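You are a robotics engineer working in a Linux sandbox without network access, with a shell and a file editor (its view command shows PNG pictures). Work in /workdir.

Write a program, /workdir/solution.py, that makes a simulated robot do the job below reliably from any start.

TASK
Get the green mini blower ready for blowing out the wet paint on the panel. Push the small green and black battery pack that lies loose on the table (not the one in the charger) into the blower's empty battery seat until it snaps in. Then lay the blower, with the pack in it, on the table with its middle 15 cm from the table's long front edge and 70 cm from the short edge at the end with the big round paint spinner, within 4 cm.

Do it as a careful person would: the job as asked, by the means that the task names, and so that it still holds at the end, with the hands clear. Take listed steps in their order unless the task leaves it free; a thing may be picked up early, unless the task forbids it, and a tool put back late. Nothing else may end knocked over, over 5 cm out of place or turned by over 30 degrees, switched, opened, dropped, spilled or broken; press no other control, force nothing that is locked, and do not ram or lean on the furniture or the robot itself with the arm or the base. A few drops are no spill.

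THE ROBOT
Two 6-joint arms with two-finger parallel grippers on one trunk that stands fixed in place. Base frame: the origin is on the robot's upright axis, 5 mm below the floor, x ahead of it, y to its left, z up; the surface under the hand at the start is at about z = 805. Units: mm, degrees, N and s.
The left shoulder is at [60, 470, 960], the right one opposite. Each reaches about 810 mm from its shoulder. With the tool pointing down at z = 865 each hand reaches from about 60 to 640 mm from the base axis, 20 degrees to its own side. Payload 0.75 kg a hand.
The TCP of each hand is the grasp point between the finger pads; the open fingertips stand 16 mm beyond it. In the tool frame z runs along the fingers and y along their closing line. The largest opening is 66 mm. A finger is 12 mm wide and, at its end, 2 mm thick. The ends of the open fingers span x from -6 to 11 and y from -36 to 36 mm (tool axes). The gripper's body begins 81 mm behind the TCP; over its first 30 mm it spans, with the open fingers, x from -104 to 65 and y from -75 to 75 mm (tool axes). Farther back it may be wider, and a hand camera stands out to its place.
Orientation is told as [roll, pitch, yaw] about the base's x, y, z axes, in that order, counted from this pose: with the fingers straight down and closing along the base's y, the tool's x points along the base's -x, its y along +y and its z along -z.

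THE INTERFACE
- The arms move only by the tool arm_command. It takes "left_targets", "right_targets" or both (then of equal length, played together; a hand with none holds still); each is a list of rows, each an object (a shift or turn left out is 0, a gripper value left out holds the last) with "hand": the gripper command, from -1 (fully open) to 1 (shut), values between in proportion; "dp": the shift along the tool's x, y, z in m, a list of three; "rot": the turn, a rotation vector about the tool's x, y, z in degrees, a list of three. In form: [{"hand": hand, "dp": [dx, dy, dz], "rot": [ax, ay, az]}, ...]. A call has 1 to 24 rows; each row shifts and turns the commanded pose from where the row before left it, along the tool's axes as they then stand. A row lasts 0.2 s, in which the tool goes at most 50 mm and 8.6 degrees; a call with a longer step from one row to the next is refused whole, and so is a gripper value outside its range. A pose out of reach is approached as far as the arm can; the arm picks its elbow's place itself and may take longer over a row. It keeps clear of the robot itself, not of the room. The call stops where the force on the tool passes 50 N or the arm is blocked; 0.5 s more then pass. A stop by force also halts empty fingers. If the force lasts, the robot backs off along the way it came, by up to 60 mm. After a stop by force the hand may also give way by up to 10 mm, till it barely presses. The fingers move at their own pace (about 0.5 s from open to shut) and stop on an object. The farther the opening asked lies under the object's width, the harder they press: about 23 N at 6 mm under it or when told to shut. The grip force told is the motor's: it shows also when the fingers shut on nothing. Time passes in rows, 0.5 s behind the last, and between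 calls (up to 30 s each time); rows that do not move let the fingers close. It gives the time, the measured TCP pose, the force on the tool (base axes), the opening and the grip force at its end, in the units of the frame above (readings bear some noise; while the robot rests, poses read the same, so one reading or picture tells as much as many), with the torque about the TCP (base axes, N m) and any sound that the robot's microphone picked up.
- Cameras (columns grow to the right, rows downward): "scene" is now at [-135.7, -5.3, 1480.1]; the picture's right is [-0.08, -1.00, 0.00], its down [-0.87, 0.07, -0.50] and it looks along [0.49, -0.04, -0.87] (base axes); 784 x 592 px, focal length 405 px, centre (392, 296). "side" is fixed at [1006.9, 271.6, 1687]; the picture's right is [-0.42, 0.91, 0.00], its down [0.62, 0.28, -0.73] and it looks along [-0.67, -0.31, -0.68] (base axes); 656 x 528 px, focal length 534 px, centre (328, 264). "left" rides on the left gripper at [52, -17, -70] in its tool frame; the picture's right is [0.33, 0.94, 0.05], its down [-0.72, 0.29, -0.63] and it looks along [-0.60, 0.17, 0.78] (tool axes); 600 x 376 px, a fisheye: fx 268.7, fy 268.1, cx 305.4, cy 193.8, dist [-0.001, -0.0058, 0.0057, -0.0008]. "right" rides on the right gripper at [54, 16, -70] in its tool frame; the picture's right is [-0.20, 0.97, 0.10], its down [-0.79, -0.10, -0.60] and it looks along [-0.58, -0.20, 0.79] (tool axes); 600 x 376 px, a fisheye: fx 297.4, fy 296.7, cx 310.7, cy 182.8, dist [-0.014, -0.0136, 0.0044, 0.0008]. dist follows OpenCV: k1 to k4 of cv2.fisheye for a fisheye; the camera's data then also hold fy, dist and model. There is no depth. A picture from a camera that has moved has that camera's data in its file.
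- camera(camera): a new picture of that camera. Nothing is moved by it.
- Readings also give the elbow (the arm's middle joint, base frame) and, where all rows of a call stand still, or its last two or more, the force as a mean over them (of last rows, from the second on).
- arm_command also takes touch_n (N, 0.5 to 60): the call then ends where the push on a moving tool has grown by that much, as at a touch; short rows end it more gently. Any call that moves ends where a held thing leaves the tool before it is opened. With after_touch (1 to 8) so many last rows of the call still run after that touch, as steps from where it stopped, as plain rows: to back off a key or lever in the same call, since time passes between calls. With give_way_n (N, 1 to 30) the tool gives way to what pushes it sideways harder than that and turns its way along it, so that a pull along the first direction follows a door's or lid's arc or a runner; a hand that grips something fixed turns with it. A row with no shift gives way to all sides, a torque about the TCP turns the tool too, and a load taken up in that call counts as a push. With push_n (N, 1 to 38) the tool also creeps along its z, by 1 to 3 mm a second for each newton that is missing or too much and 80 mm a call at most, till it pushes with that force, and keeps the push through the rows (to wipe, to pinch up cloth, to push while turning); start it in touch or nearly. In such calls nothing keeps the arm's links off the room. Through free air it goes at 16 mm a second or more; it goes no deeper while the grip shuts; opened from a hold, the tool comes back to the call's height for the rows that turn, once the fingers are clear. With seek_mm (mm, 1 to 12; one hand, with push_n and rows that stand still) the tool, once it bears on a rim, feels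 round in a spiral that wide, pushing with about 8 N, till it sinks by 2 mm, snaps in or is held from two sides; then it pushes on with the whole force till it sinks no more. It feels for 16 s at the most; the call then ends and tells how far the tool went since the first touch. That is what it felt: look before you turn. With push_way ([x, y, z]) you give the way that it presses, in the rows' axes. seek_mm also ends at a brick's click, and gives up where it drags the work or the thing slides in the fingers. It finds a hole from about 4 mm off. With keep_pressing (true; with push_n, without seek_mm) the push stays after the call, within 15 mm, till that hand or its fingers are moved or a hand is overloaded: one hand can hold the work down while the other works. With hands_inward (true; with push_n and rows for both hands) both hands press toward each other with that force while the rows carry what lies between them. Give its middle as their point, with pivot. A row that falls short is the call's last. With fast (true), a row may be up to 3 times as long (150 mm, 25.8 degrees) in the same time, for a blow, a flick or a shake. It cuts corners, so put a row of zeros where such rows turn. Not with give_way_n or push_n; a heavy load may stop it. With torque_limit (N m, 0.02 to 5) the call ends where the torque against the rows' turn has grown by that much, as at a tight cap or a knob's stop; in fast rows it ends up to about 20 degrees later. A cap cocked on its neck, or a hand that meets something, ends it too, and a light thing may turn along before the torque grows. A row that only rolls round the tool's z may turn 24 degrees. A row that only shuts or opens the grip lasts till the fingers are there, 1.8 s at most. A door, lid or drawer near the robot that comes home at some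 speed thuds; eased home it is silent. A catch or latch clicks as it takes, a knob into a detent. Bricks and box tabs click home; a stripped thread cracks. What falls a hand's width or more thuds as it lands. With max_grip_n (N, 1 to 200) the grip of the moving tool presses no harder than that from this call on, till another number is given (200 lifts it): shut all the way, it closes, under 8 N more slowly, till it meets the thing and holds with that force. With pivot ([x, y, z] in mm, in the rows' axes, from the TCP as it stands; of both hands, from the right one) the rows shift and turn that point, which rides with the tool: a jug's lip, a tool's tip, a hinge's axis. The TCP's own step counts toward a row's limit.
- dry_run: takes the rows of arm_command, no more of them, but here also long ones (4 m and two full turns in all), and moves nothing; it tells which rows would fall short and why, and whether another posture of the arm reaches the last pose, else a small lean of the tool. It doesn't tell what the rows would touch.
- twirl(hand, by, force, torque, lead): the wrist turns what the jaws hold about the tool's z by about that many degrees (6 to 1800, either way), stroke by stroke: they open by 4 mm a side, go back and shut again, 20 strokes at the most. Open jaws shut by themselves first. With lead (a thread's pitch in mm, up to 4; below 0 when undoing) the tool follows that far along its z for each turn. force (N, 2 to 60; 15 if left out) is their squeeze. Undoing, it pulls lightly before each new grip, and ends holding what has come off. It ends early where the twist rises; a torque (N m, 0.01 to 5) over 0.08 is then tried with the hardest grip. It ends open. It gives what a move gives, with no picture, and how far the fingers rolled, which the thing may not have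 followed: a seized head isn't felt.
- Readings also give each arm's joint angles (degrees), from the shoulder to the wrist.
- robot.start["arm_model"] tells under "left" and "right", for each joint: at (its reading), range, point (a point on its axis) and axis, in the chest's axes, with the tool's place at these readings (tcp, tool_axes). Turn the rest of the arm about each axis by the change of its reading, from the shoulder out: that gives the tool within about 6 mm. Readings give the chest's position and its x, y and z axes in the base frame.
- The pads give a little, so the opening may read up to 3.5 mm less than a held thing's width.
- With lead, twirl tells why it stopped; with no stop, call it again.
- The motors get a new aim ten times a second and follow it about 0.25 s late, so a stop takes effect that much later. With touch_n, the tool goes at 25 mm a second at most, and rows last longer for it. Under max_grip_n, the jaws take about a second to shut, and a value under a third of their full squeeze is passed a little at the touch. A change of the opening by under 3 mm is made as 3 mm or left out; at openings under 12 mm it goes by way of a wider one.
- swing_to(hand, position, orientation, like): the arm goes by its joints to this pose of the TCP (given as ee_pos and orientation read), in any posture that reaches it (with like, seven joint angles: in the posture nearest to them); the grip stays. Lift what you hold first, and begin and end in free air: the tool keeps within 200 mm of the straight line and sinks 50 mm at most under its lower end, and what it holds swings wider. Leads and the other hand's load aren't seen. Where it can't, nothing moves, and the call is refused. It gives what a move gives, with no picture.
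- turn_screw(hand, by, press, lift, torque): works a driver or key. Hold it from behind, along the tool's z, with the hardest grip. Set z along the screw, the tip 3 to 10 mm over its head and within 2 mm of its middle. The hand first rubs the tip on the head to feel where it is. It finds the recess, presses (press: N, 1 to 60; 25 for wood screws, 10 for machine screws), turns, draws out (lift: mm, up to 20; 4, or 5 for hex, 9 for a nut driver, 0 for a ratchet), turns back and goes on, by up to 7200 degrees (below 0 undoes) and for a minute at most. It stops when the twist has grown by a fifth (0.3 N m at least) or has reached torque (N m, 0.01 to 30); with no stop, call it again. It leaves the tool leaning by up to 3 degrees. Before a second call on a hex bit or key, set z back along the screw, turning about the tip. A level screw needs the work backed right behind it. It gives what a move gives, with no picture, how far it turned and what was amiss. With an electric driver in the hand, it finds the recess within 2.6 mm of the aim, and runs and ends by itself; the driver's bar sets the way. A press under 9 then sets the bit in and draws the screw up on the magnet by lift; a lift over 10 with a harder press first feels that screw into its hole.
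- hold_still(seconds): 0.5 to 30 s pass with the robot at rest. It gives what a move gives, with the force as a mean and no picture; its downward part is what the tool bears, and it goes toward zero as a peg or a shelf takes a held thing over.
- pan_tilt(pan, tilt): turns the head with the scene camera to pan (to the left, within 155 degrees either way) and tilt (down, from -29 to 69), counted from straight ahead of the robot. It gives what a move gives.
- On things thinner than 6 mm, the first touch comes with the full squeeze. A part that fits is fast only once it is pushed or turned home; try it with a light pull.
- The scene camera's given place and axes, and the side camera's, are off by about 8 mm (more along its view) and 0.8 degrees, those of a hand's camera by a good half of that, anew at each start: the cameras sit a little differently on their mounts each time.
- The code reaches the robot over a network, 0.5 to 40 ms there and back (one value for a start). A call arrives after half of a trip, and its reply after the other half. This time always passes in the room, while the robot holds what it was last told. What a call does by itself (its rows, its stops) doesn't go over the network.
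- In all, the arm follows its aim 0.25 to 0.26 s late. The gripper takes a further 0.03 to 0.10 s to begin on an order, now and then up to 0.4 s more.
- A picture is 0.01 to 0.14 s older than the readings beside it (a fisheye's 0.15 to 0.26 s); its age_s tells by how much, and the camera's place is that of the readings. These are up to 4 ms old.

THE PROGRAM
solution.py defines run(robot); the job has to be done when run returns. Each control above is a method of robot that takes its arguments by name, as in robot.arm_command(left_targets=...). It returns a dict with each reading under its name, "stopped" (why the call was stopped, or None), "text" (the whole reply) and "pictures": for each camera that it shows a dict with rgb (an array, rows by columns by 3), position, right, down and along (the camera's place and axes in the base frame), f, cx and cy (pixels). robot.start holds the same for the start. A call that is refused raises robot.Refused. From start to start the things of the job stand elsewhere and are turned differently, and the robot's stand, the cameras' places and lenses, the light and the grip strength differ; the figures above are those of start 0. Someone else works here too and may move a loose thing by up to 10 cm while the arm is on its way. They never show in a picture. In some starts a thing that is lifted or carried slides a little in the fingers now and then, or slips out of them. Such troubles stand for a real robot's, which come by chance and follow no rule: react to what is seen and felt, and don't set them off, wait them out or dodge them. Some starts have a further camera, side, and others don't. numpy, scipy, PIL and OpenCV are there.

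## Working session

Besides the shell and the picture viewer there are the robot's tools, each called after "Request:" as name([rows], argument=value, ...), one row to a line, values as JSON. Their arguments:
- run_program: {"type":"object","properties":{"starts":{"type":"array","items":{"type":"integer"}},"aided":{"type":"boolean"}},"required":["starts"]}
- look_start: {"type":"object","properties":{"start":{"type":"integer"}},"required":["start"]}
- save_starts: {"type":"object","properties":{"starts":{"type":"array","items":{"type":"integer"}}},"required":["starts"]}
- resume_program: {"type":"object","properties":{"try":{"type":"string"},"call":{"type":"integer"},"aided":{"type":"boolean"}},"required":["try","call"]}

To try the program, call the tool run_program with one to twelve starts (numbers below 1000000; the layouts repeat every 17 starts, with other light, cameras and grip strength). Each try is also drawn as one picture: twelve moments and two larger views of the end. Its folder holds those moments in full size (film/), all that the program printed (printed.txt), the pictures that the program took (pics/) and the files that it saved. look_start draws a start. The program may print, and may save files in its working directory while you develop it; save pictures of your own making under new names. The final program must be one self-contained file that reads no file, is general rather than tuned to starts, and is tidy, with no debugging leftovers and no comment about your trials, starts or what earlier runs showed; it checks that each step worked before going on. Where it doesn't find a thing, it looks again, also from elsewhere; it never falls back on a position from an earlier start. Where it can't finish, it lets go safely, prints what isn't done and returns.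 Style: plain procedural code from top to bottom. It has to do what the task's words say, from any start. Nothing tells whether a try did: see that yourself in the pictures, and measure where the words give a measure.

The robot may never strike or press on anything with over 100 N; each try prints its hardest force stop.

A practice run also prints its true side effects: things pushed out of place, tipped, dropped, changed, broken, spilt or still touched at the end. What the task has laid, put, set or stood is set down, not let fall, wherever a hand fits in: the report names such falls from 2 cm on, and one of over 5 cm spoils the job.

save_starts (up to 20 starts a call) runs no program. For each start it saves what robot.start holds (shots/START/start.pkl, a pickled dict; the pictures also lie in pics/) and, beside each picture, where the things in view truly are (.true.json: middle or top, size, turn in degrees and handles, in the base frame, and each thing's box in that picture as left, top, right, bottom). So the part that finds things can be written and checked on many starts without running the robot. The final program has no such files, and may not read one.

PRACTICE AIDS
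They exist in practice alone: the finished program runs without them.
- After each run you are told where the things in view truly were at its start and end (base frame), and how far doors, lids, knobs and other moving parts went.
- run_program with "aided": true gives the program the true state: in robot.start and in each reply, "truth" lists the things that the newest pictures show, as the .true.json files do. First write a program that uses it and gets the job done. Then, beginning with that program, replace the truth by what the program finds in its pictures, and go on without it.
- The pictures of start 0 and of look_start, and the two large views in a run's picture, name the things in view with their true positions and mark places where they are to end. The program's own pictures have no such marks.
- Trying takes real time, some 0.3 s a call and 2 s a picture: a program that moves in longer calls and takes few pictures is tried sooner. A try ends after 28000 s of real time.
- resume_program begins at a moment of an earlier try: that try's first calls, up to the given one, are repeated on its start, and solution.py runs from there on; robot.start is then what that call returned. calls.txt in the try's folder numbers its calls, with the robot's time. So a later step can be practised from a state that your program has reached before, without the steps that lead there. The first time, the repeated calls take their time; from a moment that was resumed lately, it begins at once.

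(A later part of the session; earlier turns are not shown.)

View /workdir/crop.png

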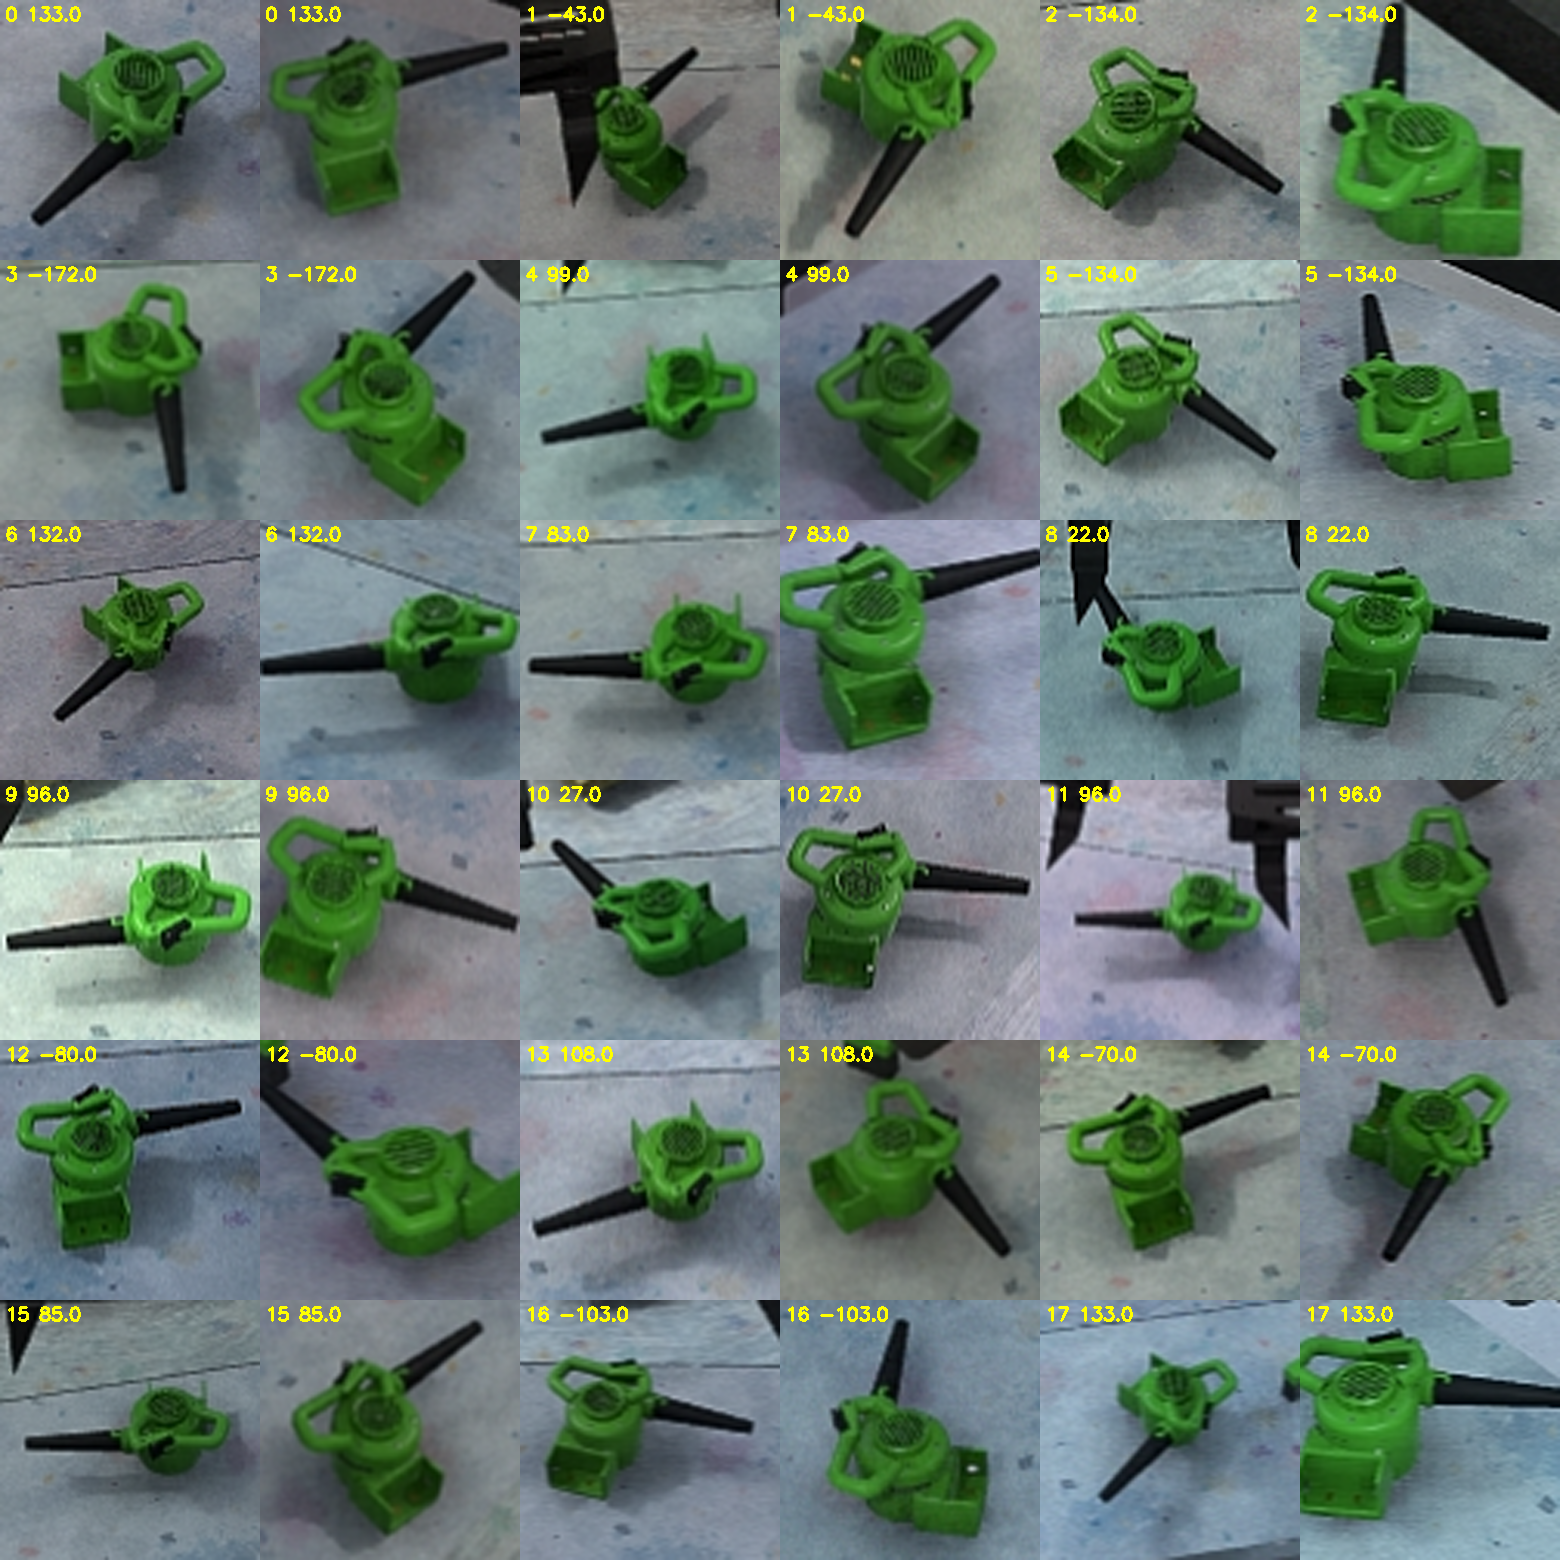

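Request:
run_program(starts=[0], aided=true)

```text
start 0: the program ran to its end; ended at 50 s after 49 calls; force stops 0; side effects: none; picture: runs/002_start0/film.png
truly, at the start (base frame, mm): mini blower middle [357.0, -77.0, 835.0], turned 133.0 degrees; pouring table front top [369.0, -52.0, 805.0], turned -86.0 degrees; battery pack middle [403.0, -230.0, 826.0], turned -60.0 degrees; blower switch middle [344.0, -126.0, 859.0], turned to 8.0 degrees (shut 8.0, open -8.0); blower impeller middle [375.0, -102.0, 860.0], turned to -0.0 degrees (shut 0.0, open 360.0); crimson paint pot middle [627.0, -363.0, 829.0], turned -26.0 degrees; crimson paint lid middle [627.0, -363.0, 810.0], turned -26.0 degrees; white paint cup middle [621.0, -519.0, 855.0], turned -86.0 degrees; bottle cap middle [569.0, 365.0, 982.0], turned -114.0 degrees; thin white paint pot middle [724.0, -354.0, 830.0], turned 44.0 degrees; thin white paint lid middle [724.0, -354.0, 810.0], turned 44.0 degrees; pouring medium bottle middle [569.0, 365.0, 896.0], turned -114.0 degrees; mixing cup middle [744.0, -452.0, 847.0], turned -103.0 degrees; magenta paint pot middle [787.0, -335.0, 831.0], turned -152.0 degrees; magenta paint lid middle [787.0, -335.0, 810.0], turned -152.0 degrees; wet painted panel middle [740.0, 25.0, 822.0], turned -103.0 degrees
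truly, at the end (base frame, mm): mini blower middle [357.0, -77.0, 835.0], turned 133.0 degrees; pouring table front top [369.0, -52.0, 805.0], turned -86.0 degrees; blower switch middle [344.0, -126.0, 859.0], turned to 8.0 degrees (shut 8.0, open -8.0); blower impeller middle [375.0, -102.0, 860.0], turned to -0.0 degrees (shut 0.0, open 360.0); battery pack middle [403.0, -230.0, 826.0], turned -60.0 degrees; crimson paint pot middle [627.0, -363.0, 829.0], turned -26.0 degrees; crimson paint lid middle [627.0, -363.0, 810.0], turned -26.0 degrees; white paint cup middle [621.0, -519.0, 855.0], turned -86.0 degrees
truly, parts that move: blower switch turns from 8 (shut) to -8 (open) degrees: 8 at the start, 8 to 8 on the way, 8 at the end; blower impeller turns from 0 (shut) to 360 (open) degrees: -0 at the start, -0 to -0 on the way, -0 at the end; spinner speed dial turns from 0 (shut) to 180 (open) degrees: 0 at the start, 0 to 0 on the way, 0 at the end
48.9, 1044.4]
right_orientation: [-0.3, 0.9, 0.1]
right_ft_force: [1.1, 1.0, -7.2]
right_moment: [0.11, -0.12, -0.01]
right_finger_gap: 66.0
right_grip_force: 0.1
right_joint angles: [24.2, -11.4, 0.0, 105.6, 0.1, 86.8, 24.0]
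right_elbow: [58.8, -469.9, 1266.1]
chest position: [0.0, 0.0, 960.1]
chest axes: [[1.0, 0.0, 0.0], [0.0, 1.0, 0.0], [0.0, 0.0, 1.0]]
head pan, tilt: [-0.1, 45.0] []
t: 46.1
left_ee_pos: [188.0, -65.2, 1012.4]
left_orientation: [0.6, -0.2, -57.7]
left_ft_force: [-0.5, 7.4, -1.5]
left_moment: [0.04, 0.08, -0.05]
left_finger_gap: 66.0
left_grip_force: 0.0
left_joint angles: [76.8, 52.0, 0.0, 15.7, -0.6, 112.4, 18.8]
left_elbow: [122.1, 203.8, 1098.1]
right_ee_pos: [329.2, -348.9, 1044.4]
right_orientation: [-0.3, 0.9, 0.1]
right_ft_force: [1.2, -0.2, -7.5]
right_moment: [0.11, -0.11, -0.01]
right_finger_gap: 66.0
right_grip_force: 0.0
right_joint angles: [24.2, -11.4, 0.0, 105.6, 0.1, 86.8, 24.0]
right_elbow: [58.8, -469.9, 1266.1]
chest position: [0.0, 0.0, 960.1]
chest axes: [[1.0, 0.0, 0.0], [0.0, 1.0, 0.0], [0.0, 0.0, 1.0]]
head pan, tilt: [45.0, 39.9] []
t: 47.4
left_ee_pos: [188.0, -65.2, 1012.4]
left_orientation: [0.6, -0.2, -57.7]
left_ft_force: [-0.8, 8.0, -0.7]
left_moment: [0.04, 0.05, -0.06]
left_finger_gap: 66.0
left_grip_force: 0.0
left_joint angles: [76.8, 52.0, 0.0, 15.7, -0.6, 112.4, 18.8]
left_elbow: [122.1, 203.8, 1098.1]
right_ee_pos: [329.2, -348.9, 1044.4]
right_orientation: [-0.3, 0.9, 0.1]
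right_ft_force: [0.5, 0.6, -7.5]
right_moment: [0.09, -0.15, 0.0]
right_finger_gap: 66.0
right_grip_force: 0.1
right_joint angles: [24.2, -11.4, 0.0, 105.6, 0.1, 86.8, 24.0]
right_elbow: [58.8, -469.9, 1266.1]
chest position: [0.0, 0.0, 960.1]
chest axes: [[1.0, 0.0, 0.0], [0.0, 1.0, 0.0], [0.0, 0.0, 1.0]]
head pan, tilt: [64.9, 35.0] []
t: 49.7
left_ee_pos: [188.0, -65.2, 1012.4]
left_orientation: [0.6, -0.2, -57.7]
left_ft_force: [-1.0, 6.8, -1.1]
left_moment: [0.04, 0.09, -0.05]
left_finger_gap: 66.0
left_grip_force: 0.0
left_joint angles: [76.8, 52.0, 0.0, 15.7, -0.6, 112.4, 18.8]
left_elbow: [122.1, 203.8, 1098.1]
right_ee_pos: [329.2, -348.9, 1044.4]
right_orientation: [-0.3, 0.9, 0.1]
right_ft_force: [0.7, 1.4, -7.8]
right_moment: [0.09, -0.1, -0.03]
right_finger_gap: 66.0
right_grip_force: 0.2
right_joint angles: [24.2, -11.4, 0.0, 105.6, 0.1, 86.8, 24.0]
right_elbow: [58.8, -469.9, 1266.1]
chest position: [0.0, 0.0, 960.1]
chest axes: [[1.0, 0.0, 0.0], [0.0, 1.0, 0.0], [0.0, 0.0, 1.0]]
head pan, tilt: [-44.9, 40.0] []
```

```bash
cd /workdir; ls runs/002_start0 runs/002_start0/pics | head -40; grep -E "^(left|right) \[" runs/002_start0/printed.txt; cat runs/002_start0/calls.txt | cut -c1-200 | head -8
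cat > mont.py <<'E'
import sys,cv2,numpy as np,os
out=sys.argv[1];n=int(sys.argv[2]);sc=float(sys.argv[3]);fs=sys.argv[4:]
ims=[]
for f in fs:
    im=cv2.imread(f); im=cv2.resize(im,None,fx=sc,fy=sc,interpolation=cv2.INTER_AREA if sc<1 else cv2.INTER_CUBIC)
    cv2.putText(im,f.replace('runs/','').replace('pics/','').replace('.png',''),(3,14),0,.45,(0,255,255),1); ims.append(im)
H=max(i.shape[0] for i in ims);W=max(i.shape[1] for i in ims)
M=np.zeros((H*((len(ims)+n-1)//n),W*n,3),np.uint8)
for k,i in enumerate(ims): M[k//n*H:k//n*H+i.shape[0],k%n*W:k%n*W+i.shape[1]]=i
cv2.imwrite(out,M)
E
python3 mont.py m1.png 3 1 runs/002_start0/pics/*_right.png;python3 mont.py m2.png 3 1 runs/002_start0/pics/*_left.png
```

```text
runs/002_start0:
calls.txt
film
film.png
log.pkl
pics
printed.txt
solution.py

runs/002_start0/pics:
000_left.json
000_left.png
000_right.json
000_right.png
000_scene.json
000_scene.png
000_side.json
000_side.png
003_right.json
003_right.png
005_right.json
005_right.png
008_right.json
008_right.png
010_right.json
010_right.png
012_right.json
012_right.png
015_right.json
015_right.png
017_right.json
017_right.png
019_right.json
019_right.png
022_right.json
022_right.png
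024_right.json
024_right.png
028_left.json
028_left.png
left [ 330.  250. 1050.] err [ 4.1 -2.  -1.2] [-0.   0.4  0.2] None [11.5, -9.8, 3.4] [38.9, -1.0, 0.0, 93.4, 0.3, 88.0, 39.0] []
right [ 418. -230.  891.] err [2.9 1.7 8.1] [ 0.3 -0.6  0.2] None [2.2, 1.6, 5.8] [33.9, 19.9, 0.0, 94.2, -0.1, 65.2, 33.6] []
right [ 413.6 -219.4  891. ] err [ 2.6 -1.   4.4] [ 0.2 -0.6 -0.4] None [-1.5, -2.2, 3.9] [35.1, 20.4, 0.0, 94.3, -0.3, 64.7, -9.4] []
right [ 403. -215.  891.] err [ 2.1 -0.8 -2. ] [-0.4  0.1 -0.4] None [7.1, 5.4, 1.6] [36.5, 20.4, 0.0, 95.7, -0.4, 64.3, -52.9] []
right [ 392.4 -219.4  891. ] err [ 1.6 -1.7 -7.6] [-1.   0.9 -0.4] None [14.5, 9.5, -2.2] [36.9, 19.4, 0.0, 98.5, -0.4, 63.4, -97.6] []
right [ 388.2 -227.4  891. ] err [ 0.1  0.1 -6.8] [-1.1  0.8  0.1] None [11.7, 10.7, -1.6] [36.7, 18.0, 0.0, 100.6, -0.5, 62.8, -133.2] []
right [ 403. -215.  891.] err [ 0.3 -0.3  2.6] [ 0.  -0.2  0.4] None [-9.8, -7.1, 0.0] [36.6, 19.5, 0.0, 96.1, -0.2, 64.2, -53.8] []
right [ 418. -230.  891.] err [-0.7  0.4  2.9] [-0.1 -0.3  0.3] None [-7.3, -4.0, 1.2] [34.0, 20.0, 0.0, 95.2, -0.3, 64.6, 33.7] []
right [ 413.6 -240.6  891. ] err [ 1.4  1.3 -4.9] [-0.6  0.4  0.6] None [11.1, 8.6, -0.8] [33.1, 20.0, 0.0, 96.9, -0.2, 63.8, 77.6] []
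right [ 403. -245.  891.] err [ 1.6 -0.6 -8. ] [-0.6  0.8  0.7] None [13.5, 8.9, -2.5] [33.1, 18.4, 0.0, 100.1, 0.0, 62.5, 122.4] []
right [ 392.4 -240.6  891. ] err [ 2.9 -1.3 -6.8] [-0.6  0.6  0.3] None [7.1, 3.8, -5.0] [34.3, 17.3, 0.0, 101.6, -0.1, 61.9, 169.0] []
right [ 330. -350. 1050.] err [-0.8  1.2 -6.4] [-0.4  0.9  0. ] None [0.2, 0.8, -7.9] [24.2, -11.3, 0.0, 105.6, 0.1, 86.7, 24.2] []
left [ 395. -102.  920.] err [-18.1  94.5  31.5] [0.3 0.4 0.1] None [-1.4, 3.7, 1.9] [56.4, 59.6, 0.0, 12.7, 0.2, 108.2, 56.4] []
left [389.1 -87.9 920. ] err [-18.8  90.2  16.5] [ 1.3  0.8 -0.3] None [20.4, -29.7, 4.9] [56.4, 50.0, 0.0, 34.5, 0.1, 97.0, 101.1] []
left [375. -82. 920.] err [-18.6  90.7  18.3] [ 1.5  0.8 -0.3] None [15.5, -21.5, 1.9] [57.3, 45.0, 0.0, 43.4, -0.1, 93.2, 147.0] []
left [ 395. -102.  920.] err [-20.8  90.6  40. ] [-0.8 -0.5  0.4] None [-2.2, 3.4, 1.7] [56.8, 57.6, 0.0, 15.1, 0.1, 106.4, 57.2] []
left [ 389.1 -116.1  920. ] err [-15.5 105.3  31.8] [-0.1  0.  45. ] None [1.1, -2.7, 1.2] [56.9, 57.7, 0.0, 16.6, 0.1, 105.8, 56.8] []
left [ 375. -122.  920.] err [ -0.8 109.9  37.6] [-0.9  0.1 79.3] None [-0.9, 2.6, 2.5] [56.9, 58.3, 0.0, 14.1, 0.1, 106.8, 46.1] []
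left [ 360.9 -116.1  920. ] err [  7.3 101.2  33. ] [-1.000e-01  1.000e-01  1.018e+02] None [-3.3, 5.8, 1.7] [57.5, 58.9, 0.0, 13.9, 0.1, 107.1, 24.3] []
left [ 355. -102.  920.] err [-0.4 78.4 30.6] [  0.   -0.2 101.5] None [-3.1, 7.0, -0.4] [59.2, 59.1, 0.0, 14.0, -0.2, 107.0, -19.3] []
left [359.7 -89.1 920. ] err [-17.9  66.8  15.4] [  1.6  -1.  101.5] None [-1.7, 3.3, -6.6] [60.3, 53.2, 0.0, 28.6, -0.3, 99.8, -58.2] []
left [ 330.  250. 1050.] err [-141.9 -316.4  -33.9] [-0.8 -0.5 32.3] None [1.4, -2.1, 3.1] [76.8, 52.2, 0.0, 14.4, -0.6, 112.7, 18.8] []
1 1.6 s arm_command
2 3.1 s arm_command
3 3.1 s camera
4 4.8 s arm_command
5 4.8 s camera
6 6.6 s arm_command
7 6.6 s camera
8 8.3 s arm_command
```

View /workdir/m1.png

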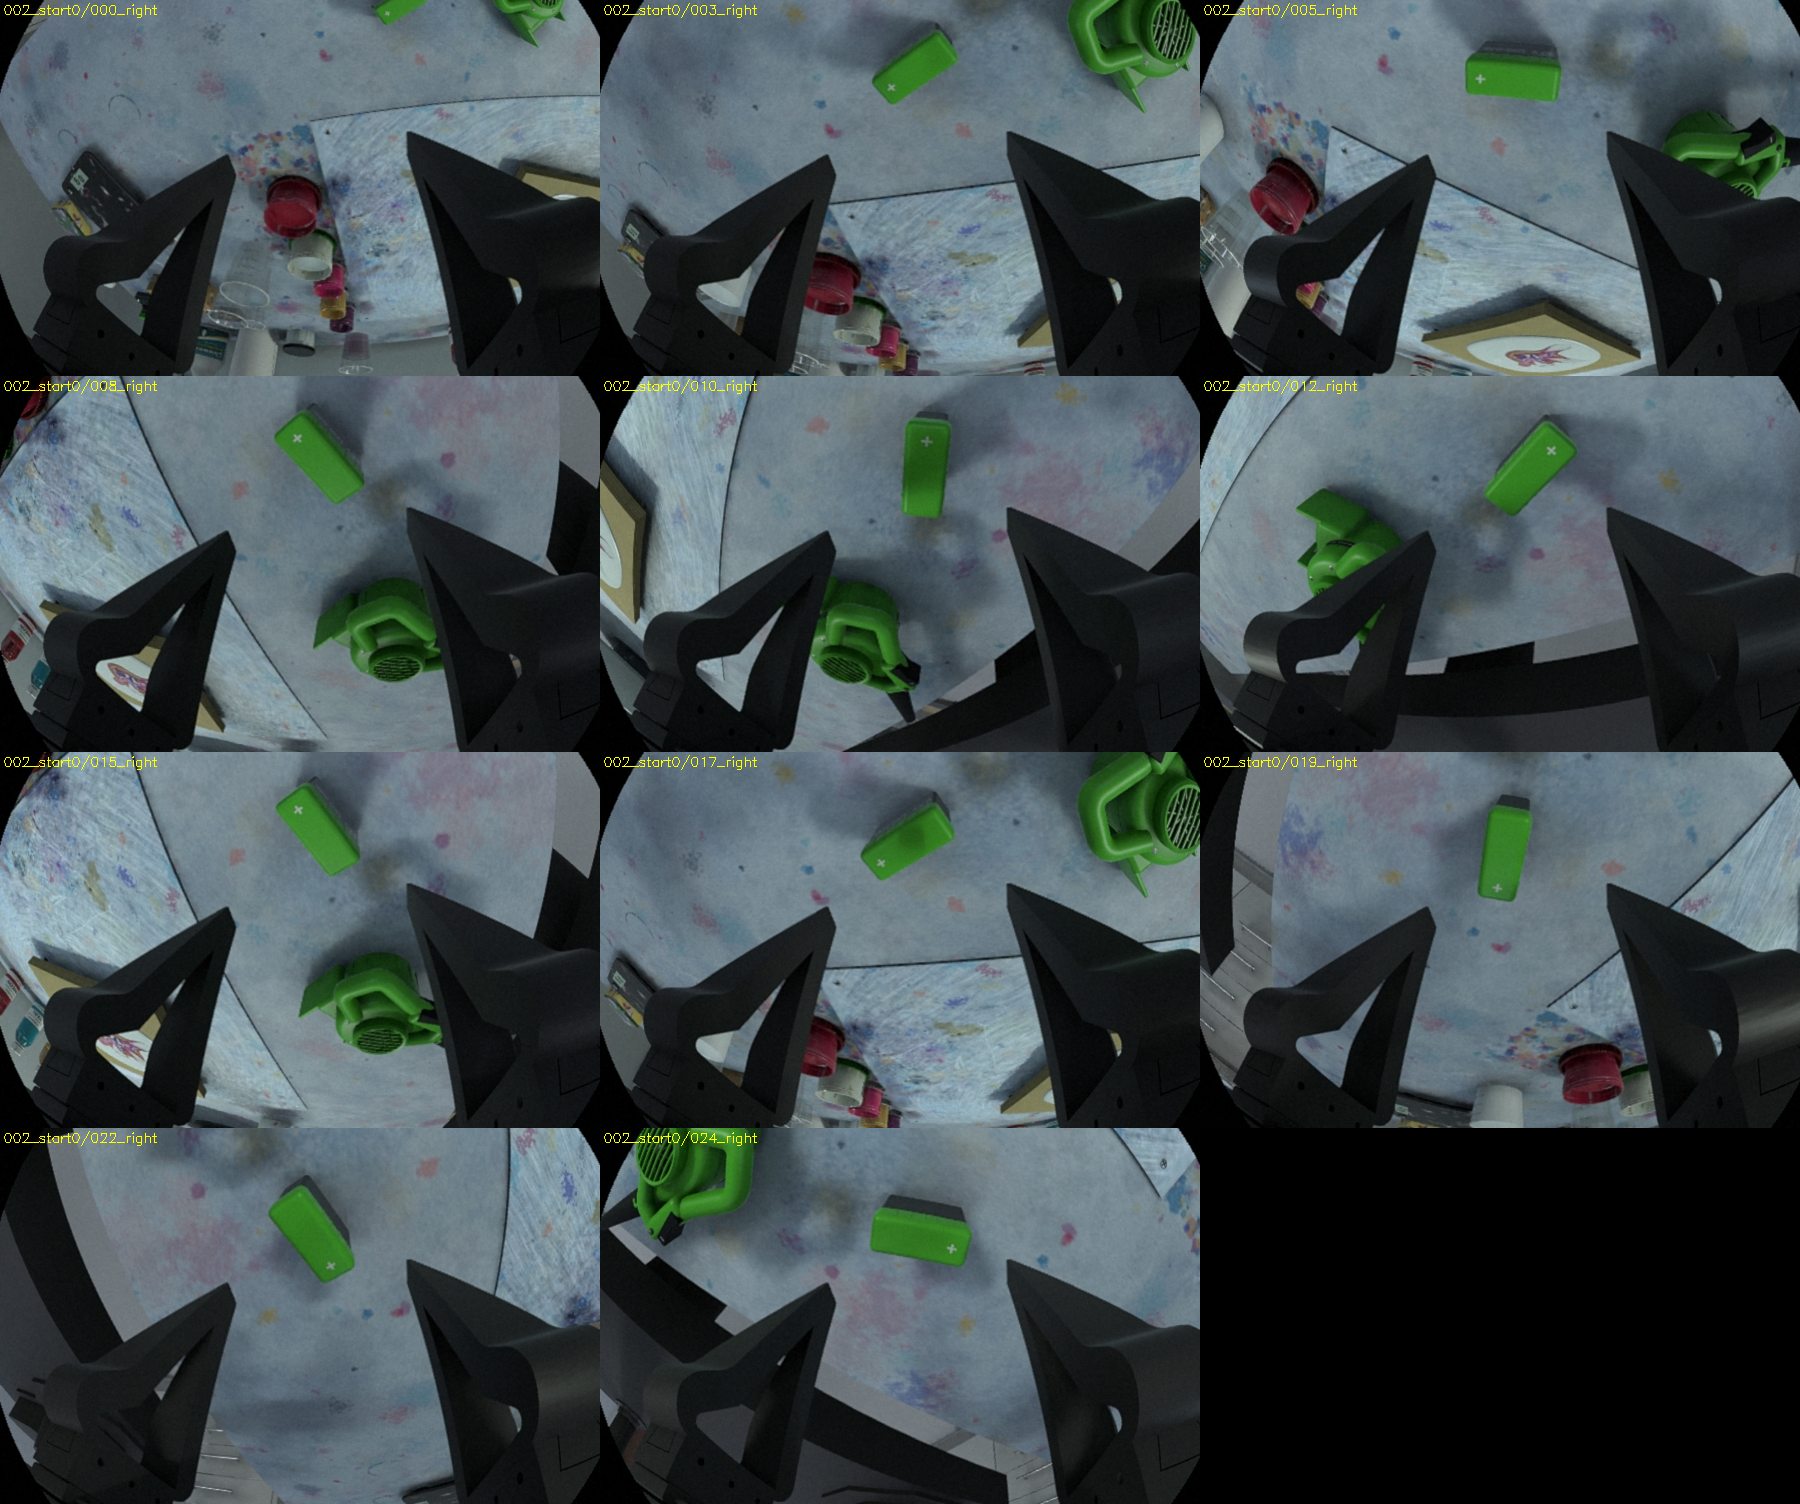

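View /workdir/m2.png

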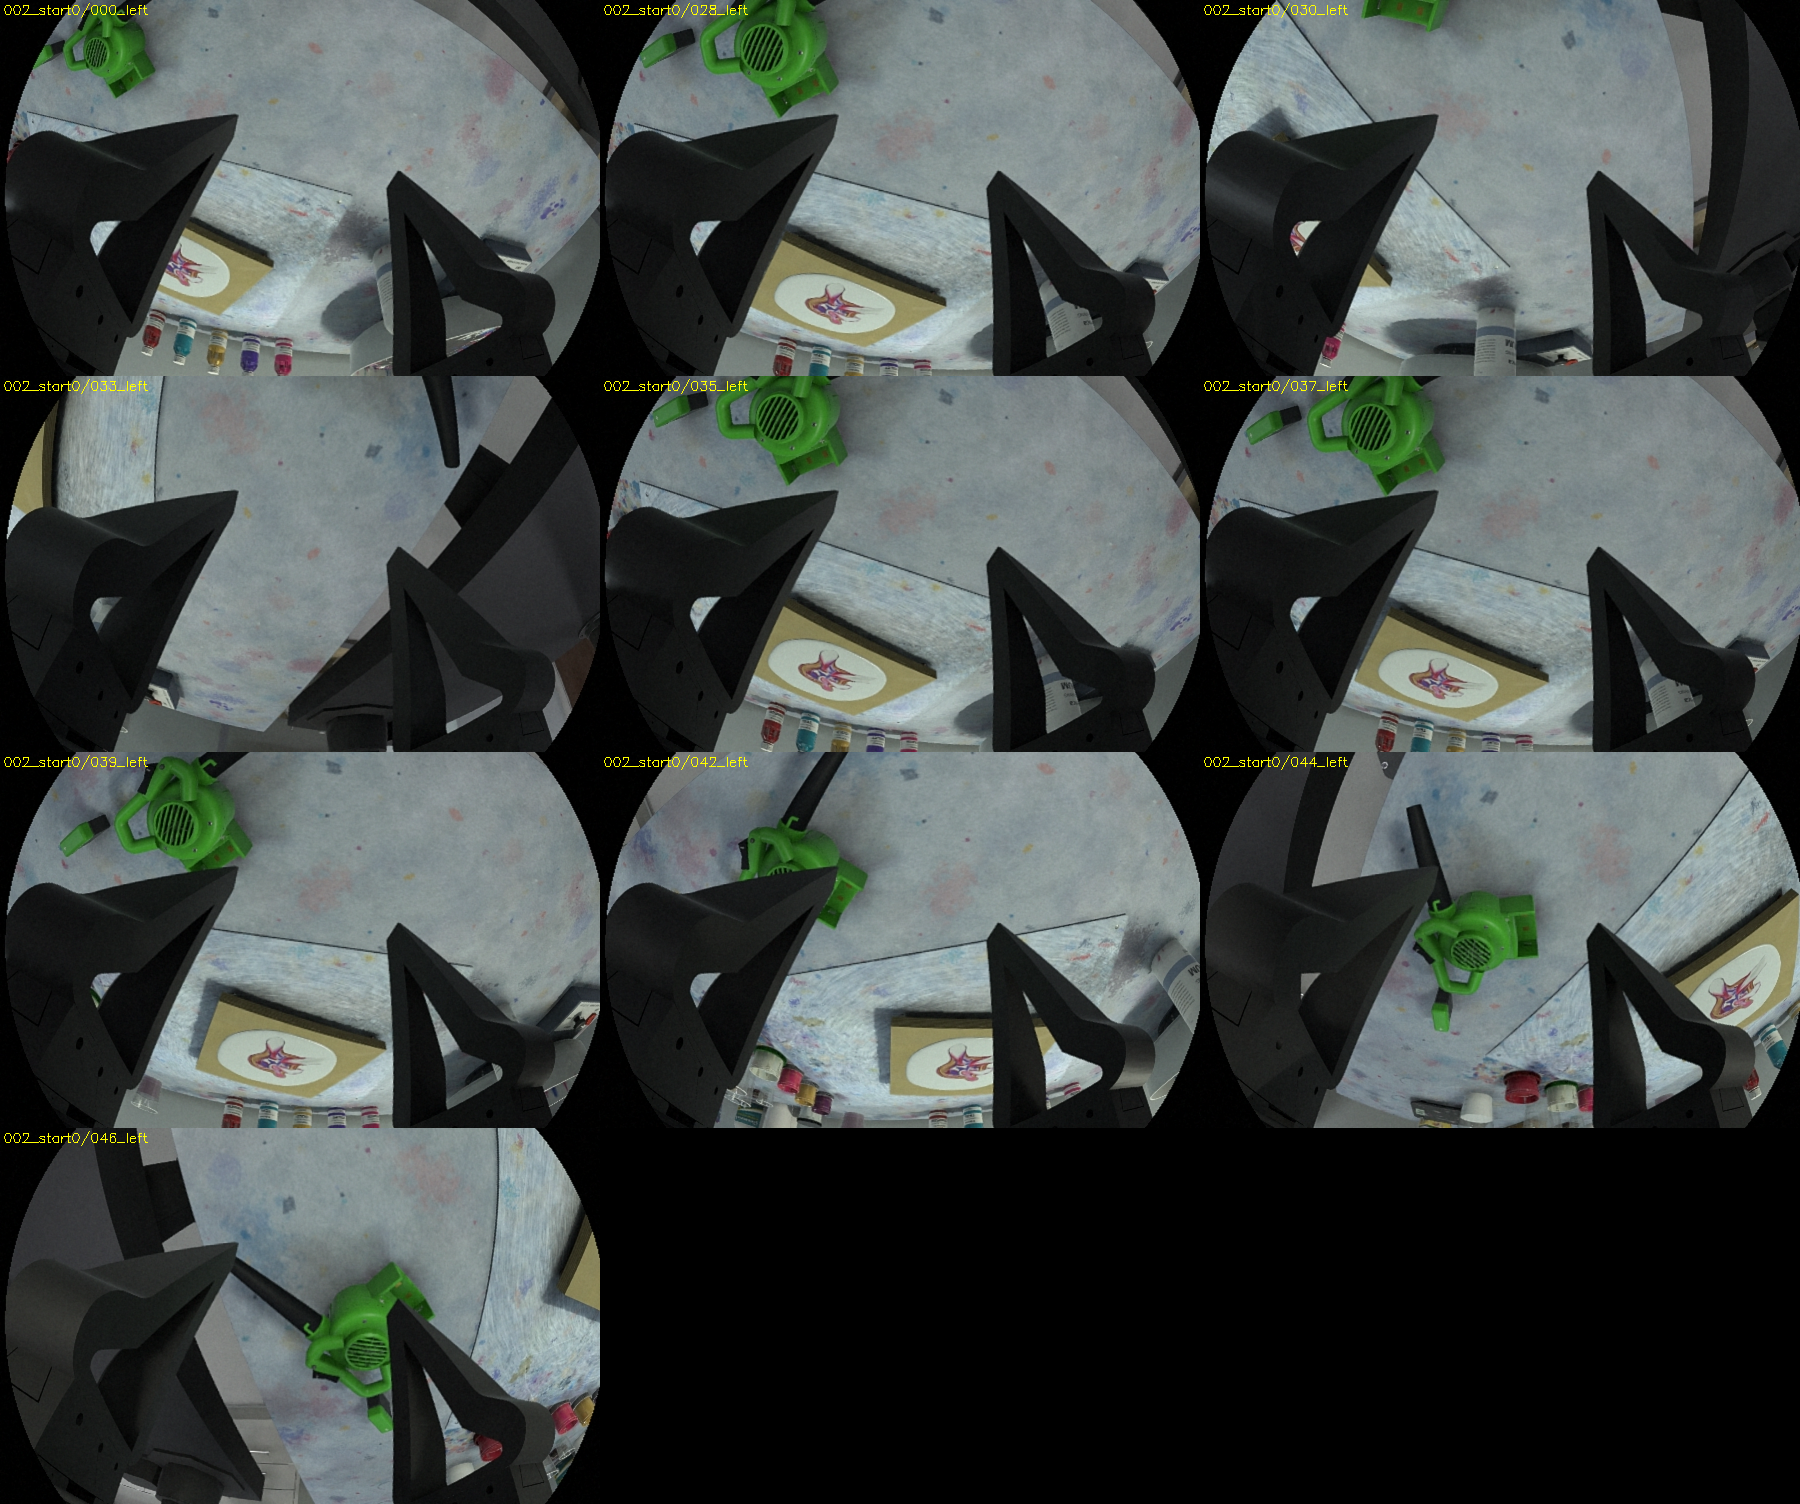

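```bash
cd /workdir; mkdir -p dev; cat > dev/base.py <<'E'
import numpy as np, pickle, cv2
from scipy.spatial.transform import Rotation as Rot
R0=np.diag([-1.,1,-1])
S={'log':[]}
SH={'left':np.array([60,470,960.1]),'right':np.array([60,-470,960.1])}
def pose(h,r=None):
    r=r or S['r']
    return np.array(r[h+'_ee_pos'],float),Rot.from_euler('xyz',r[h+'_orientation'],degrees=True).as_matrix()@R0
def ori(r,p,y): return Rot.from_euler('xyz',[r,p,y],degrees=True).as_matrix()@R0
def rotv(v): return Rot.from_rotvec(v,degrees=True).as_matrix()
def vrot(R): return Rot.from_matrix(R).as_rotvec(degrees=True)
def Rz(a): return rotv([0,0,a])
def Ry(a): return rotv([0,a,0])
def Rx(a): return rotv([a,0,0])
def fk(h,q):
    A=Rz(q[0]); e=SH[h]+A@Ry(q[1]+11.23)@[0,0,305.8]
    B=A@Ry(q[1]+q[2]); w=e+B@[0,0,300.]
    C=B@Rz(q[3])@Ry(q[4])@Rz(q[5])
    return w+C@[0,0,199.7],C
def ik(h,p,R):
    w=p-R[:,2]*199.7-SH[h]; d=np.linalg.norm(w)
    if d>605.5: return None
    q0=np.degrees(np.arctan2(w[1],w[0]))
    el=np.degrees(np.arccos((d*d-305.8**2-300**2)/(2*305.8*300)))
    a=np.degrees(np.arccos(w[2]/d)-np.arccos((d*d+305.8**2-300**2)/(2*305.8*d)))
    q1=a-11.23;q2=el+11.23
    M=(Rz(q0)@Ry(q1+q2)).T@R
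    return np.r_[q0,q1,q2,Rot.from_matrix(M).as_euler('ZYZ',degrees=True)]
def joints(h,r=None):
    r=r or S['r']
    q=np.delete(np.array(r[h+'_joint angles'],float),2)
    return q*([-1,1,1,-1,1,-1] if h=='left' else 1)
def call(name,**kw):
    r=getattr(S['robot'],name)(**kw)
    if 'left_ee_pos' in r: S['r']=r
    S['log'].append((name,kw,r,dict(S['cmd'])))
    return r
def play(h,poses,**kw):
    p,R=S['cmd'][h]; rows=[]
    for q,Q in poses:
        rows.append({'dp':[float(v) for v in R.T@(q-p)/1000],'rot':[float(v) for v in vrot(R.T@Q)]}); p,R=q,Q
    for i in range(0,len(rows),24):
        S['cmd'][h]=poses[min(i+23,len(rows)-1)]
        r=call('arm_command',**{h+'_targets':rows[i:i+24]},**kw)
        if r['stopped']: print('STOP',r['stopped']); break
    return r
def movej(h,p,R,**kw):
    p=np.array(p,float)
    qa=ik(h,*S['cmd'][h]); qb=ik(h,p,R)
    if qb is None or abs(qb[5])>173 or qb[1]>69 or qb[4]>124: print('unreachable',p,qb); return False
    n=1
    while True:
        P=[fk(h,qa+(qb-qa)*i/n) for i in range(n+1)]
        if all(np.linalg.norm(a[0]-b[0])<40 and np.linalg.norm(vrot(a[1].T@b[1]))<8.4 for a,b in zip(P,P[1:])): break
        n+=1
    play(h,P[1:]+[P[-1]]*2,**kw)
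    return True
def rep(h):
    p,R=S['cmd'][h];q,Q=pose(h)
    print(h,p.round(1),'err',(q-p).round(1),vrot(Q@R.T).round(1),'F',S['r'][h+'_ft_force'],'q',joints(h),'dq',(ik(h,q,Q)-ik(h,p,R)).round(2))
def init(robot):
    np.set_printoptions(suppress=True,linewidth=200)
    S['robot']=robot;S['r']=robot.start;S['log']=[('start',{},robot.start,{})]
    S['cmd']={h:pose(h) for h in('left','right')}
    return {t['name']:t for t in robot.start.get('truth',[])}
def save(): pickle.dump(S['log'],open('log.pkl','wb'))
E
cat > dev/e2.py <<'E'
def run(robot):
    T=init(robot)
    b=np.array(T['blower impeller']['centre']);by=T['mini blower']['yaw'];p=np.array(T['battery pack']['centre']);py=T['battery pack']['yaw']
    movej('left',[300,330,1080],ori(0,0,0))
    h='right'
    c=robot.start['pictures'][h];p0,Ra=pose(h)
    cp=Ra.T@(c['position']-p0)
    def look(t,yaw,pitch,dist,zmin):
        R=ori(0,pitch,yaw)
        d=np.array([-.33,-.13,.93]);d/=np.linalg.norm(d)
        q=t-R@(cp+d*dist)
        while q[2]<zmin: q=q-R@d*3
        a,A=S['cmd'][h]
        if ik(h,q+[0,0,40],R) is None: return
        movej(h,a+[0,0,max(0,940-a[2])],A)
        if movej(h,q+[0,0,max(0,940-q[2])],R) and movej(h,q,R):
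            rep(h);call('camera',camera=h)
    seat=b+Rz(by)@[0,-42,-35]
    for yaw,pitch in ((by+90,0),(by+90,-25),(by+135,0),(by+180,0),(by+180,-25),(by+225,0),(by-90,0),(by-90,20),(by-45,0),(by,0),(by,20),(by+45,0)):
        look(seat,yaw,pitch,120,903)
    for yaw,pitch in ((by+45,-20),(by,-20),(by-45,-30),(by-90,-40),(by-135,-40),(by-180,-40),(by-225,-20),(by-90,15)):
        look(b+Rz(by)@[20,0,-20],yaw,pitch,200,915)
    for yaw,pitch in ((py+90,-40),(py+135,-40),(py+180,-40),(py+45,-40),(py,-40),(py-45,-30),(py-70,-30)):
        look(p,yaw,pitch,130,880)
    save()
E
cat dev/base.py dev/e2.py > solution.py
python3 - <<'E'
import sys;sys.path.insert(0,'dev')
from base import *
np.set_printoptions(suppress=True,linewidth=200)
L=pickle.load(open('runs/002_start0/log.pkl','rb'))
print(L[0].keys());print(L[0]['text'])
for i in range(5):
  s=pickle.load(open(f'shots/{i}/start.pkl','rb'))
  for h in SH:
    print(joints(h,s),(ik(h,*pose(h,s))-joints(h,s)).round(2))
    c=s['pictures'][h];p,R=pose(h,s);print('   ',(R.T@(c['position']-p)).round(1),(R.T@c['along']).round(3),(R.T@c['right']).round(3))
E
```

```text
dict_keys(['stopped', 'text', 'taken', 'truth', 'pictures'])
taken
[-52.5  20.1  71.   -0.1  89.7 -52.3] [ 0.01 -0.01 -0.02  0.01 -0.08 -0.09]
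    [ 51.8 -17.3 -69.9] [-0.605  0.173  0.777] [0.334 0.941 0.05 ]
[24.8 12.7 81.8 -0.1 86.2 24.7] [ 0.06 -0.02  0.07 -0.01 -0.03  0.16]
    [ 54.1  16.4 -70.3] [-0.578 -0.199  0.791] [-0.202  0.975  0.098]
[-60.1  13.8  72.5  -0.2  94.6 -60. ] [-0.07 -0.01  0.06  0.12 -0.1  -0.08]
    [ 53.8 -10.2 -65.7] [-0.534  0.164  0.829] [ 0.198  0.978 -0.066]
[51.3 13.7 72.7  0.  94.3 51.2] [ 0.   -0.03  0.13 -0.06 -0.08  0.1 ]
    [ 53.5  15.2 -69.1] [-0.632 -0.117  0.766] [-0.149  0.988  0.027]
[-50.    7.6  69.8  -0.  103.4 -49.9] [ 0.01  0.01  0.03  0.   -0.06 -0.09]
    [ 45.7 -17.7 -64.7] [-0.605  0.157  0.78 ] [0.276 0.961 0.021]
[51.5 14.7 78.5  0.1 87.5 51.3] [ 0.   -0.03  0.13 -0.1  -0.16  0.1 ]
    [ 46.6  14.7 -68.6] [-0.561 -0.19   0.805] [-0.292  0.956  0.023]
[-41.1  10.2  87.8   0.1  82.9 -41. ] [ 0.01 -0.03  0.04 -0.04 -0.07 -0.1 ]
    [ 56.1  -8.7 -67. ] [-0.647  0.116  0.754] [ 0.153  0.988 -0.02 ]
[52.2 18.6 67.4  0.  94.8 52.2] [ 0.01 -0.06 -0.02 -0.05  0.    0.01]
    [ 47.8  20.4 -71. ] [-0.519 -0.147  0.842] [-0.328  0.944 -0.038]
[-62.   27.8  50.   -0.1 103.1 -61.8] [ 0.01 -0.05  0.02  0.12  0.02 -0.09]
    [ 46.3  -8.2 -65.9] [-0.562  0.144  0.815] [0.291 0.956 0.031]
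[38.3 -1.6 82.6  0.  99.6 38.3] [ 0.06  0.    0.06 -0.07 -0.1   0.05]
    [ 47.5  18.1 -67. ] [-0.581 -0.205  0.788] [-0.327  0.945  0.004]
```

Request:
run_program(starts=[0], aided=true)

```text
start 0: the program ran to its end; ended at 114 s after 95 calls; force stops 0; side effects: none; picture: runs/003_start0/film.png
truly, at the start (base frame, mm): mini blower middle [357.0, -77.0, 835.0], turned 133.0 degrees; pouring table front top [369.0, -52.0, 805.0], turned -86.0 degrees; battery pack middle [403.0, -230.0, 826.0], turned -60.0 degrees; blower switch middle [344.0, -126.0, 859.0], turned to 8.0 degrees (shut 8.0, open -8.0); blower impeller middle [375.0, -102.0, 860.0], turned to -0.0 degrees (shut 0.0, open 360.0); crimson paint pot middle [627.0, -363.0, 829.0], turned -26.0 degrees; crimson paint lid middle [627.0, -363.0, 810.0], turned -26.0 degrees; white paint cup middle [621.0, -519.0, 855.0], turned -86.0 degrees; bottle cap middle [569.0, 365.0, 982.0], turned -114.0 degrees; thin white paint pot middle [724.0, -354.0, 830.0], turned 44.0 degrees; thin white paint lid middle [724.0, -354.0, 810.0], turned 44.0 degrees; pouring medium bottle middle [569.0, 365.0, 896.0], turned -114.0 degrees; mixing cup middle [744.0, -452.0, 847.0], turned -103.0 degrees; magenta paint pot middle [787.0, -335.0, 831.0], turned -152.0 degrees; magenta paint lid middle [787.0, -335.0, 810.0], turned -152.0 degrees; wet painted panel middle [740.0, 25.0, 822.0], turned -103.0 degrees
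truly, at the end (base frame, mm): mini blower middle [357.0, -77.0, 835.0], turned 133.0 degrees; pouring table front top [369.0, -52.0, 805.0], turned -86.0 degrees; battery pack middle [403.0, -230.0, 826.0], turned -60.0 degrees; blower switch middle [344.0, -126.0, 859.0], turned to 8.0 degrees (shut 8.0, open -8.0); blower impeller middle [375.0, -102.0, 860.0], turned to -0.0 degrees (shut 0.0, open 360.0); crimson paint pot middle [627.0, -363.0, 829.0], turned -26.0 degrees; crimson paint lid middle [627.0, -363.0, 810.0], turned -26.0 degrees; bottle cap middle [569.0, 365.0, 982.0], turned -114.0 degrees; pouring medium bottle middle [569.0, 365.0, 896.0], turned -114.0 degrees; thin white paint pot middle [724.0, -354.0, 830.0], turned 44.0 degrees; thin white paint lid middle [724.0, -354.0, 810.0], turned 44.0 degrees; white paint cup middle [621.0, -519.0, 855.0], turned -86.0 degrees; magenta paint pot middle [787.0, -335.0, 831.0], turned -152.0 degrees; spinner speed dial middle [513.0, 584.0, 860.0], turned to 0.0 degrees (shut 0.0, open 180.0); magenta paint lid middle [787.0, -335.0, 810.0], turned -152.0 degrees; wet painted panel middle [740.0, 25.0, 822.0], turned -103.0 degrees
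truly, parts that move: blower switch turns from 8 (shut) to -8 (open) degrees: 8 at the start, 8 to 8 on the way, 8 at the end; blower impeller turns from 0 (shut) to 360 (open) degrees: -0 at the start, -0 to -0 on the way, -0 at the end; spinner speed dial turns from 0 (shut) to 180 (open) degrees: 0 at the start, 0 to 0 on the way, 0 at the end
right [404.  -77.7 903.3] err [ 2.1 -0.7 -2. ] [-0.5 -0.5 -0. ] F [7.1, 8.5, 3.4] q [  48.8   37.3   64.5   -0.8   78.2 -129. ] dq [ 0.05  0.34 -0.2  -0.72 -0.06  0.19]
right [412.2 -98.9 945.5] err [0.8 0.9 2.4] [-0.3 -0.8  0.1] F [-22.0, -18.8, -5.8] q [  41.5   46.8   40.5   13.4  106.6 -134.3] dq [ 0.28  0.04 -0.73 -0.7   0.25  0.22]
right [ 389.2 -131.5  945.5] err [  0.4   0.6 -10.8] [-1.1  0.8  0.5] F [2.9, 4.5, -4.9] q [  37.7   27.    77.9   19.8   79.1 -100. ] dq [ 0.2   1.6  -0.56 -0.46  0.29 -0.07]
right [ 349.3 -155.8  935. ] err [-0.1 -0.7 -1.9] [-0.6  0.1  0.2] F [9.2, 7.2, 0.9] q [ 37.    6.9 111.7  31.8  46.7 -70.5] dq [ 0.07  0.27 -0.19 -0.66  0.29  0.31]
right [ 293.2 -137.7  921.6] err [ 1.6 -2.2  6.6] [ 0.1 -1.1  0.2] F [-0.5, 2.8, 5.7] q [ 60.3  -3.4 131.2 -42.8  17.1  54.1] dq [-0.11 -1.12  0.22 -1.15  0.38  0.23]
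right [277.5 -74.7 921.6] err [ 2.6 -1.6  3.3] [ 0.3 -0.8 -0.2] F [0.6, 3.4, 5.4] q [ 77.3  17.8 102.5 -47.3  60.6 104. ] dq [-0.12 -0.46  0.39 -0.93 -0.01  0.7 ]
right [311.  -19.2 921.6] err [1.3 0.1 6.2] [-0.1 -0.9  0.2] F [-0.1, 4.4, 5.9] q [ 73.5  50.5  44.4 -36.  104.8 117.1] dq [ 0.15 -0.3  -0.32 -0.98  0.37 -0.26]
right [368.3 -67.6 955.8] err [ -0.2  -1.5 -17.3] [-1.9  0.7  0. ] F [-0.8, -0.3, -6.9] q [ 51.8  48.3  38.9   1.8 109.6   9.1] dq [ 0.13  1.57  0.7  -0.57 -0.36  0.03]
right [ 367.1 -247.4  881.4] err [2.9 2.2 9.1] [ 0.6 -1.2  0. ] F [-0.2, 1.8, 1.3] q [ 39.   -1.9 139.4 -74.6   6.2  81.2] dq [ 0.11 -1.05 -0.42  1.17  0.3  -1.3 ]
right [ 389.9 -267.7  881.4] err [2.2 1.1 7.8] [ 0.5 -1.   0.5] F [0.3, 0.7, 6.2] q [  14.8    6.6  128.    61.1   40.  -108. ] dq [-0.12 -0.84 -0.44 -0.18  0.6  -0.13]
right [ 420.4 -265.9  881.4] err [ 4.2 -0.7  4.6] [ 0.4 -0.9  0.3] F [1.7, -0.3, 5.4] q [  12.1   26.1   97.1   39.5   74.7 -125.5] dq [-0.26 -0.19 -0.76  0.01  0.33 -0.47]
right [ 365.3 -216.9  881.4] err [3.4 0.6 7.6] [ 0.4 -1.   0. ] F [1.0, 3.1, 5.9] q [ 57.5  11.3 121.1 -55.9  48.5 111.7] dq [-0.12 -0.75 -0.28 -0.64  0.4   0.07]
right [ 385.6 -194.1  881.4] err [1.7 0.2 4.4] [ 0.3 -0.5  0. ] F [1.4, 3.3, 5.9] q [ 55.9  31.   88.5 -36.   82.  128.2] dq [-0.06 -0.48 -0.09 -0.28  0.06  0.04]
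right [ 410.6 -208.5  881.7] err [2.6 1.3 8.2] [ 0.2 -0.8  0.3] F [2.4, 2.4, 4.8] q [ 43.6  38.8  69.2 -15.7  97.1 150. ] dq [ 0.08 -0.55 -0.79 -0.46  0.59 -0.25]
right [ 419.  -213.7  881.7] err [3.8 1.9 5.1] [ 0.4 -0.9  0.3] F [3.7, 2.5, 5.1] q [ 38.2  43.4  61.3  -6.4 103.7 168. ] dq [ 0.05 -0.16 -1.01 -0.37  0.18 -0.26]
```

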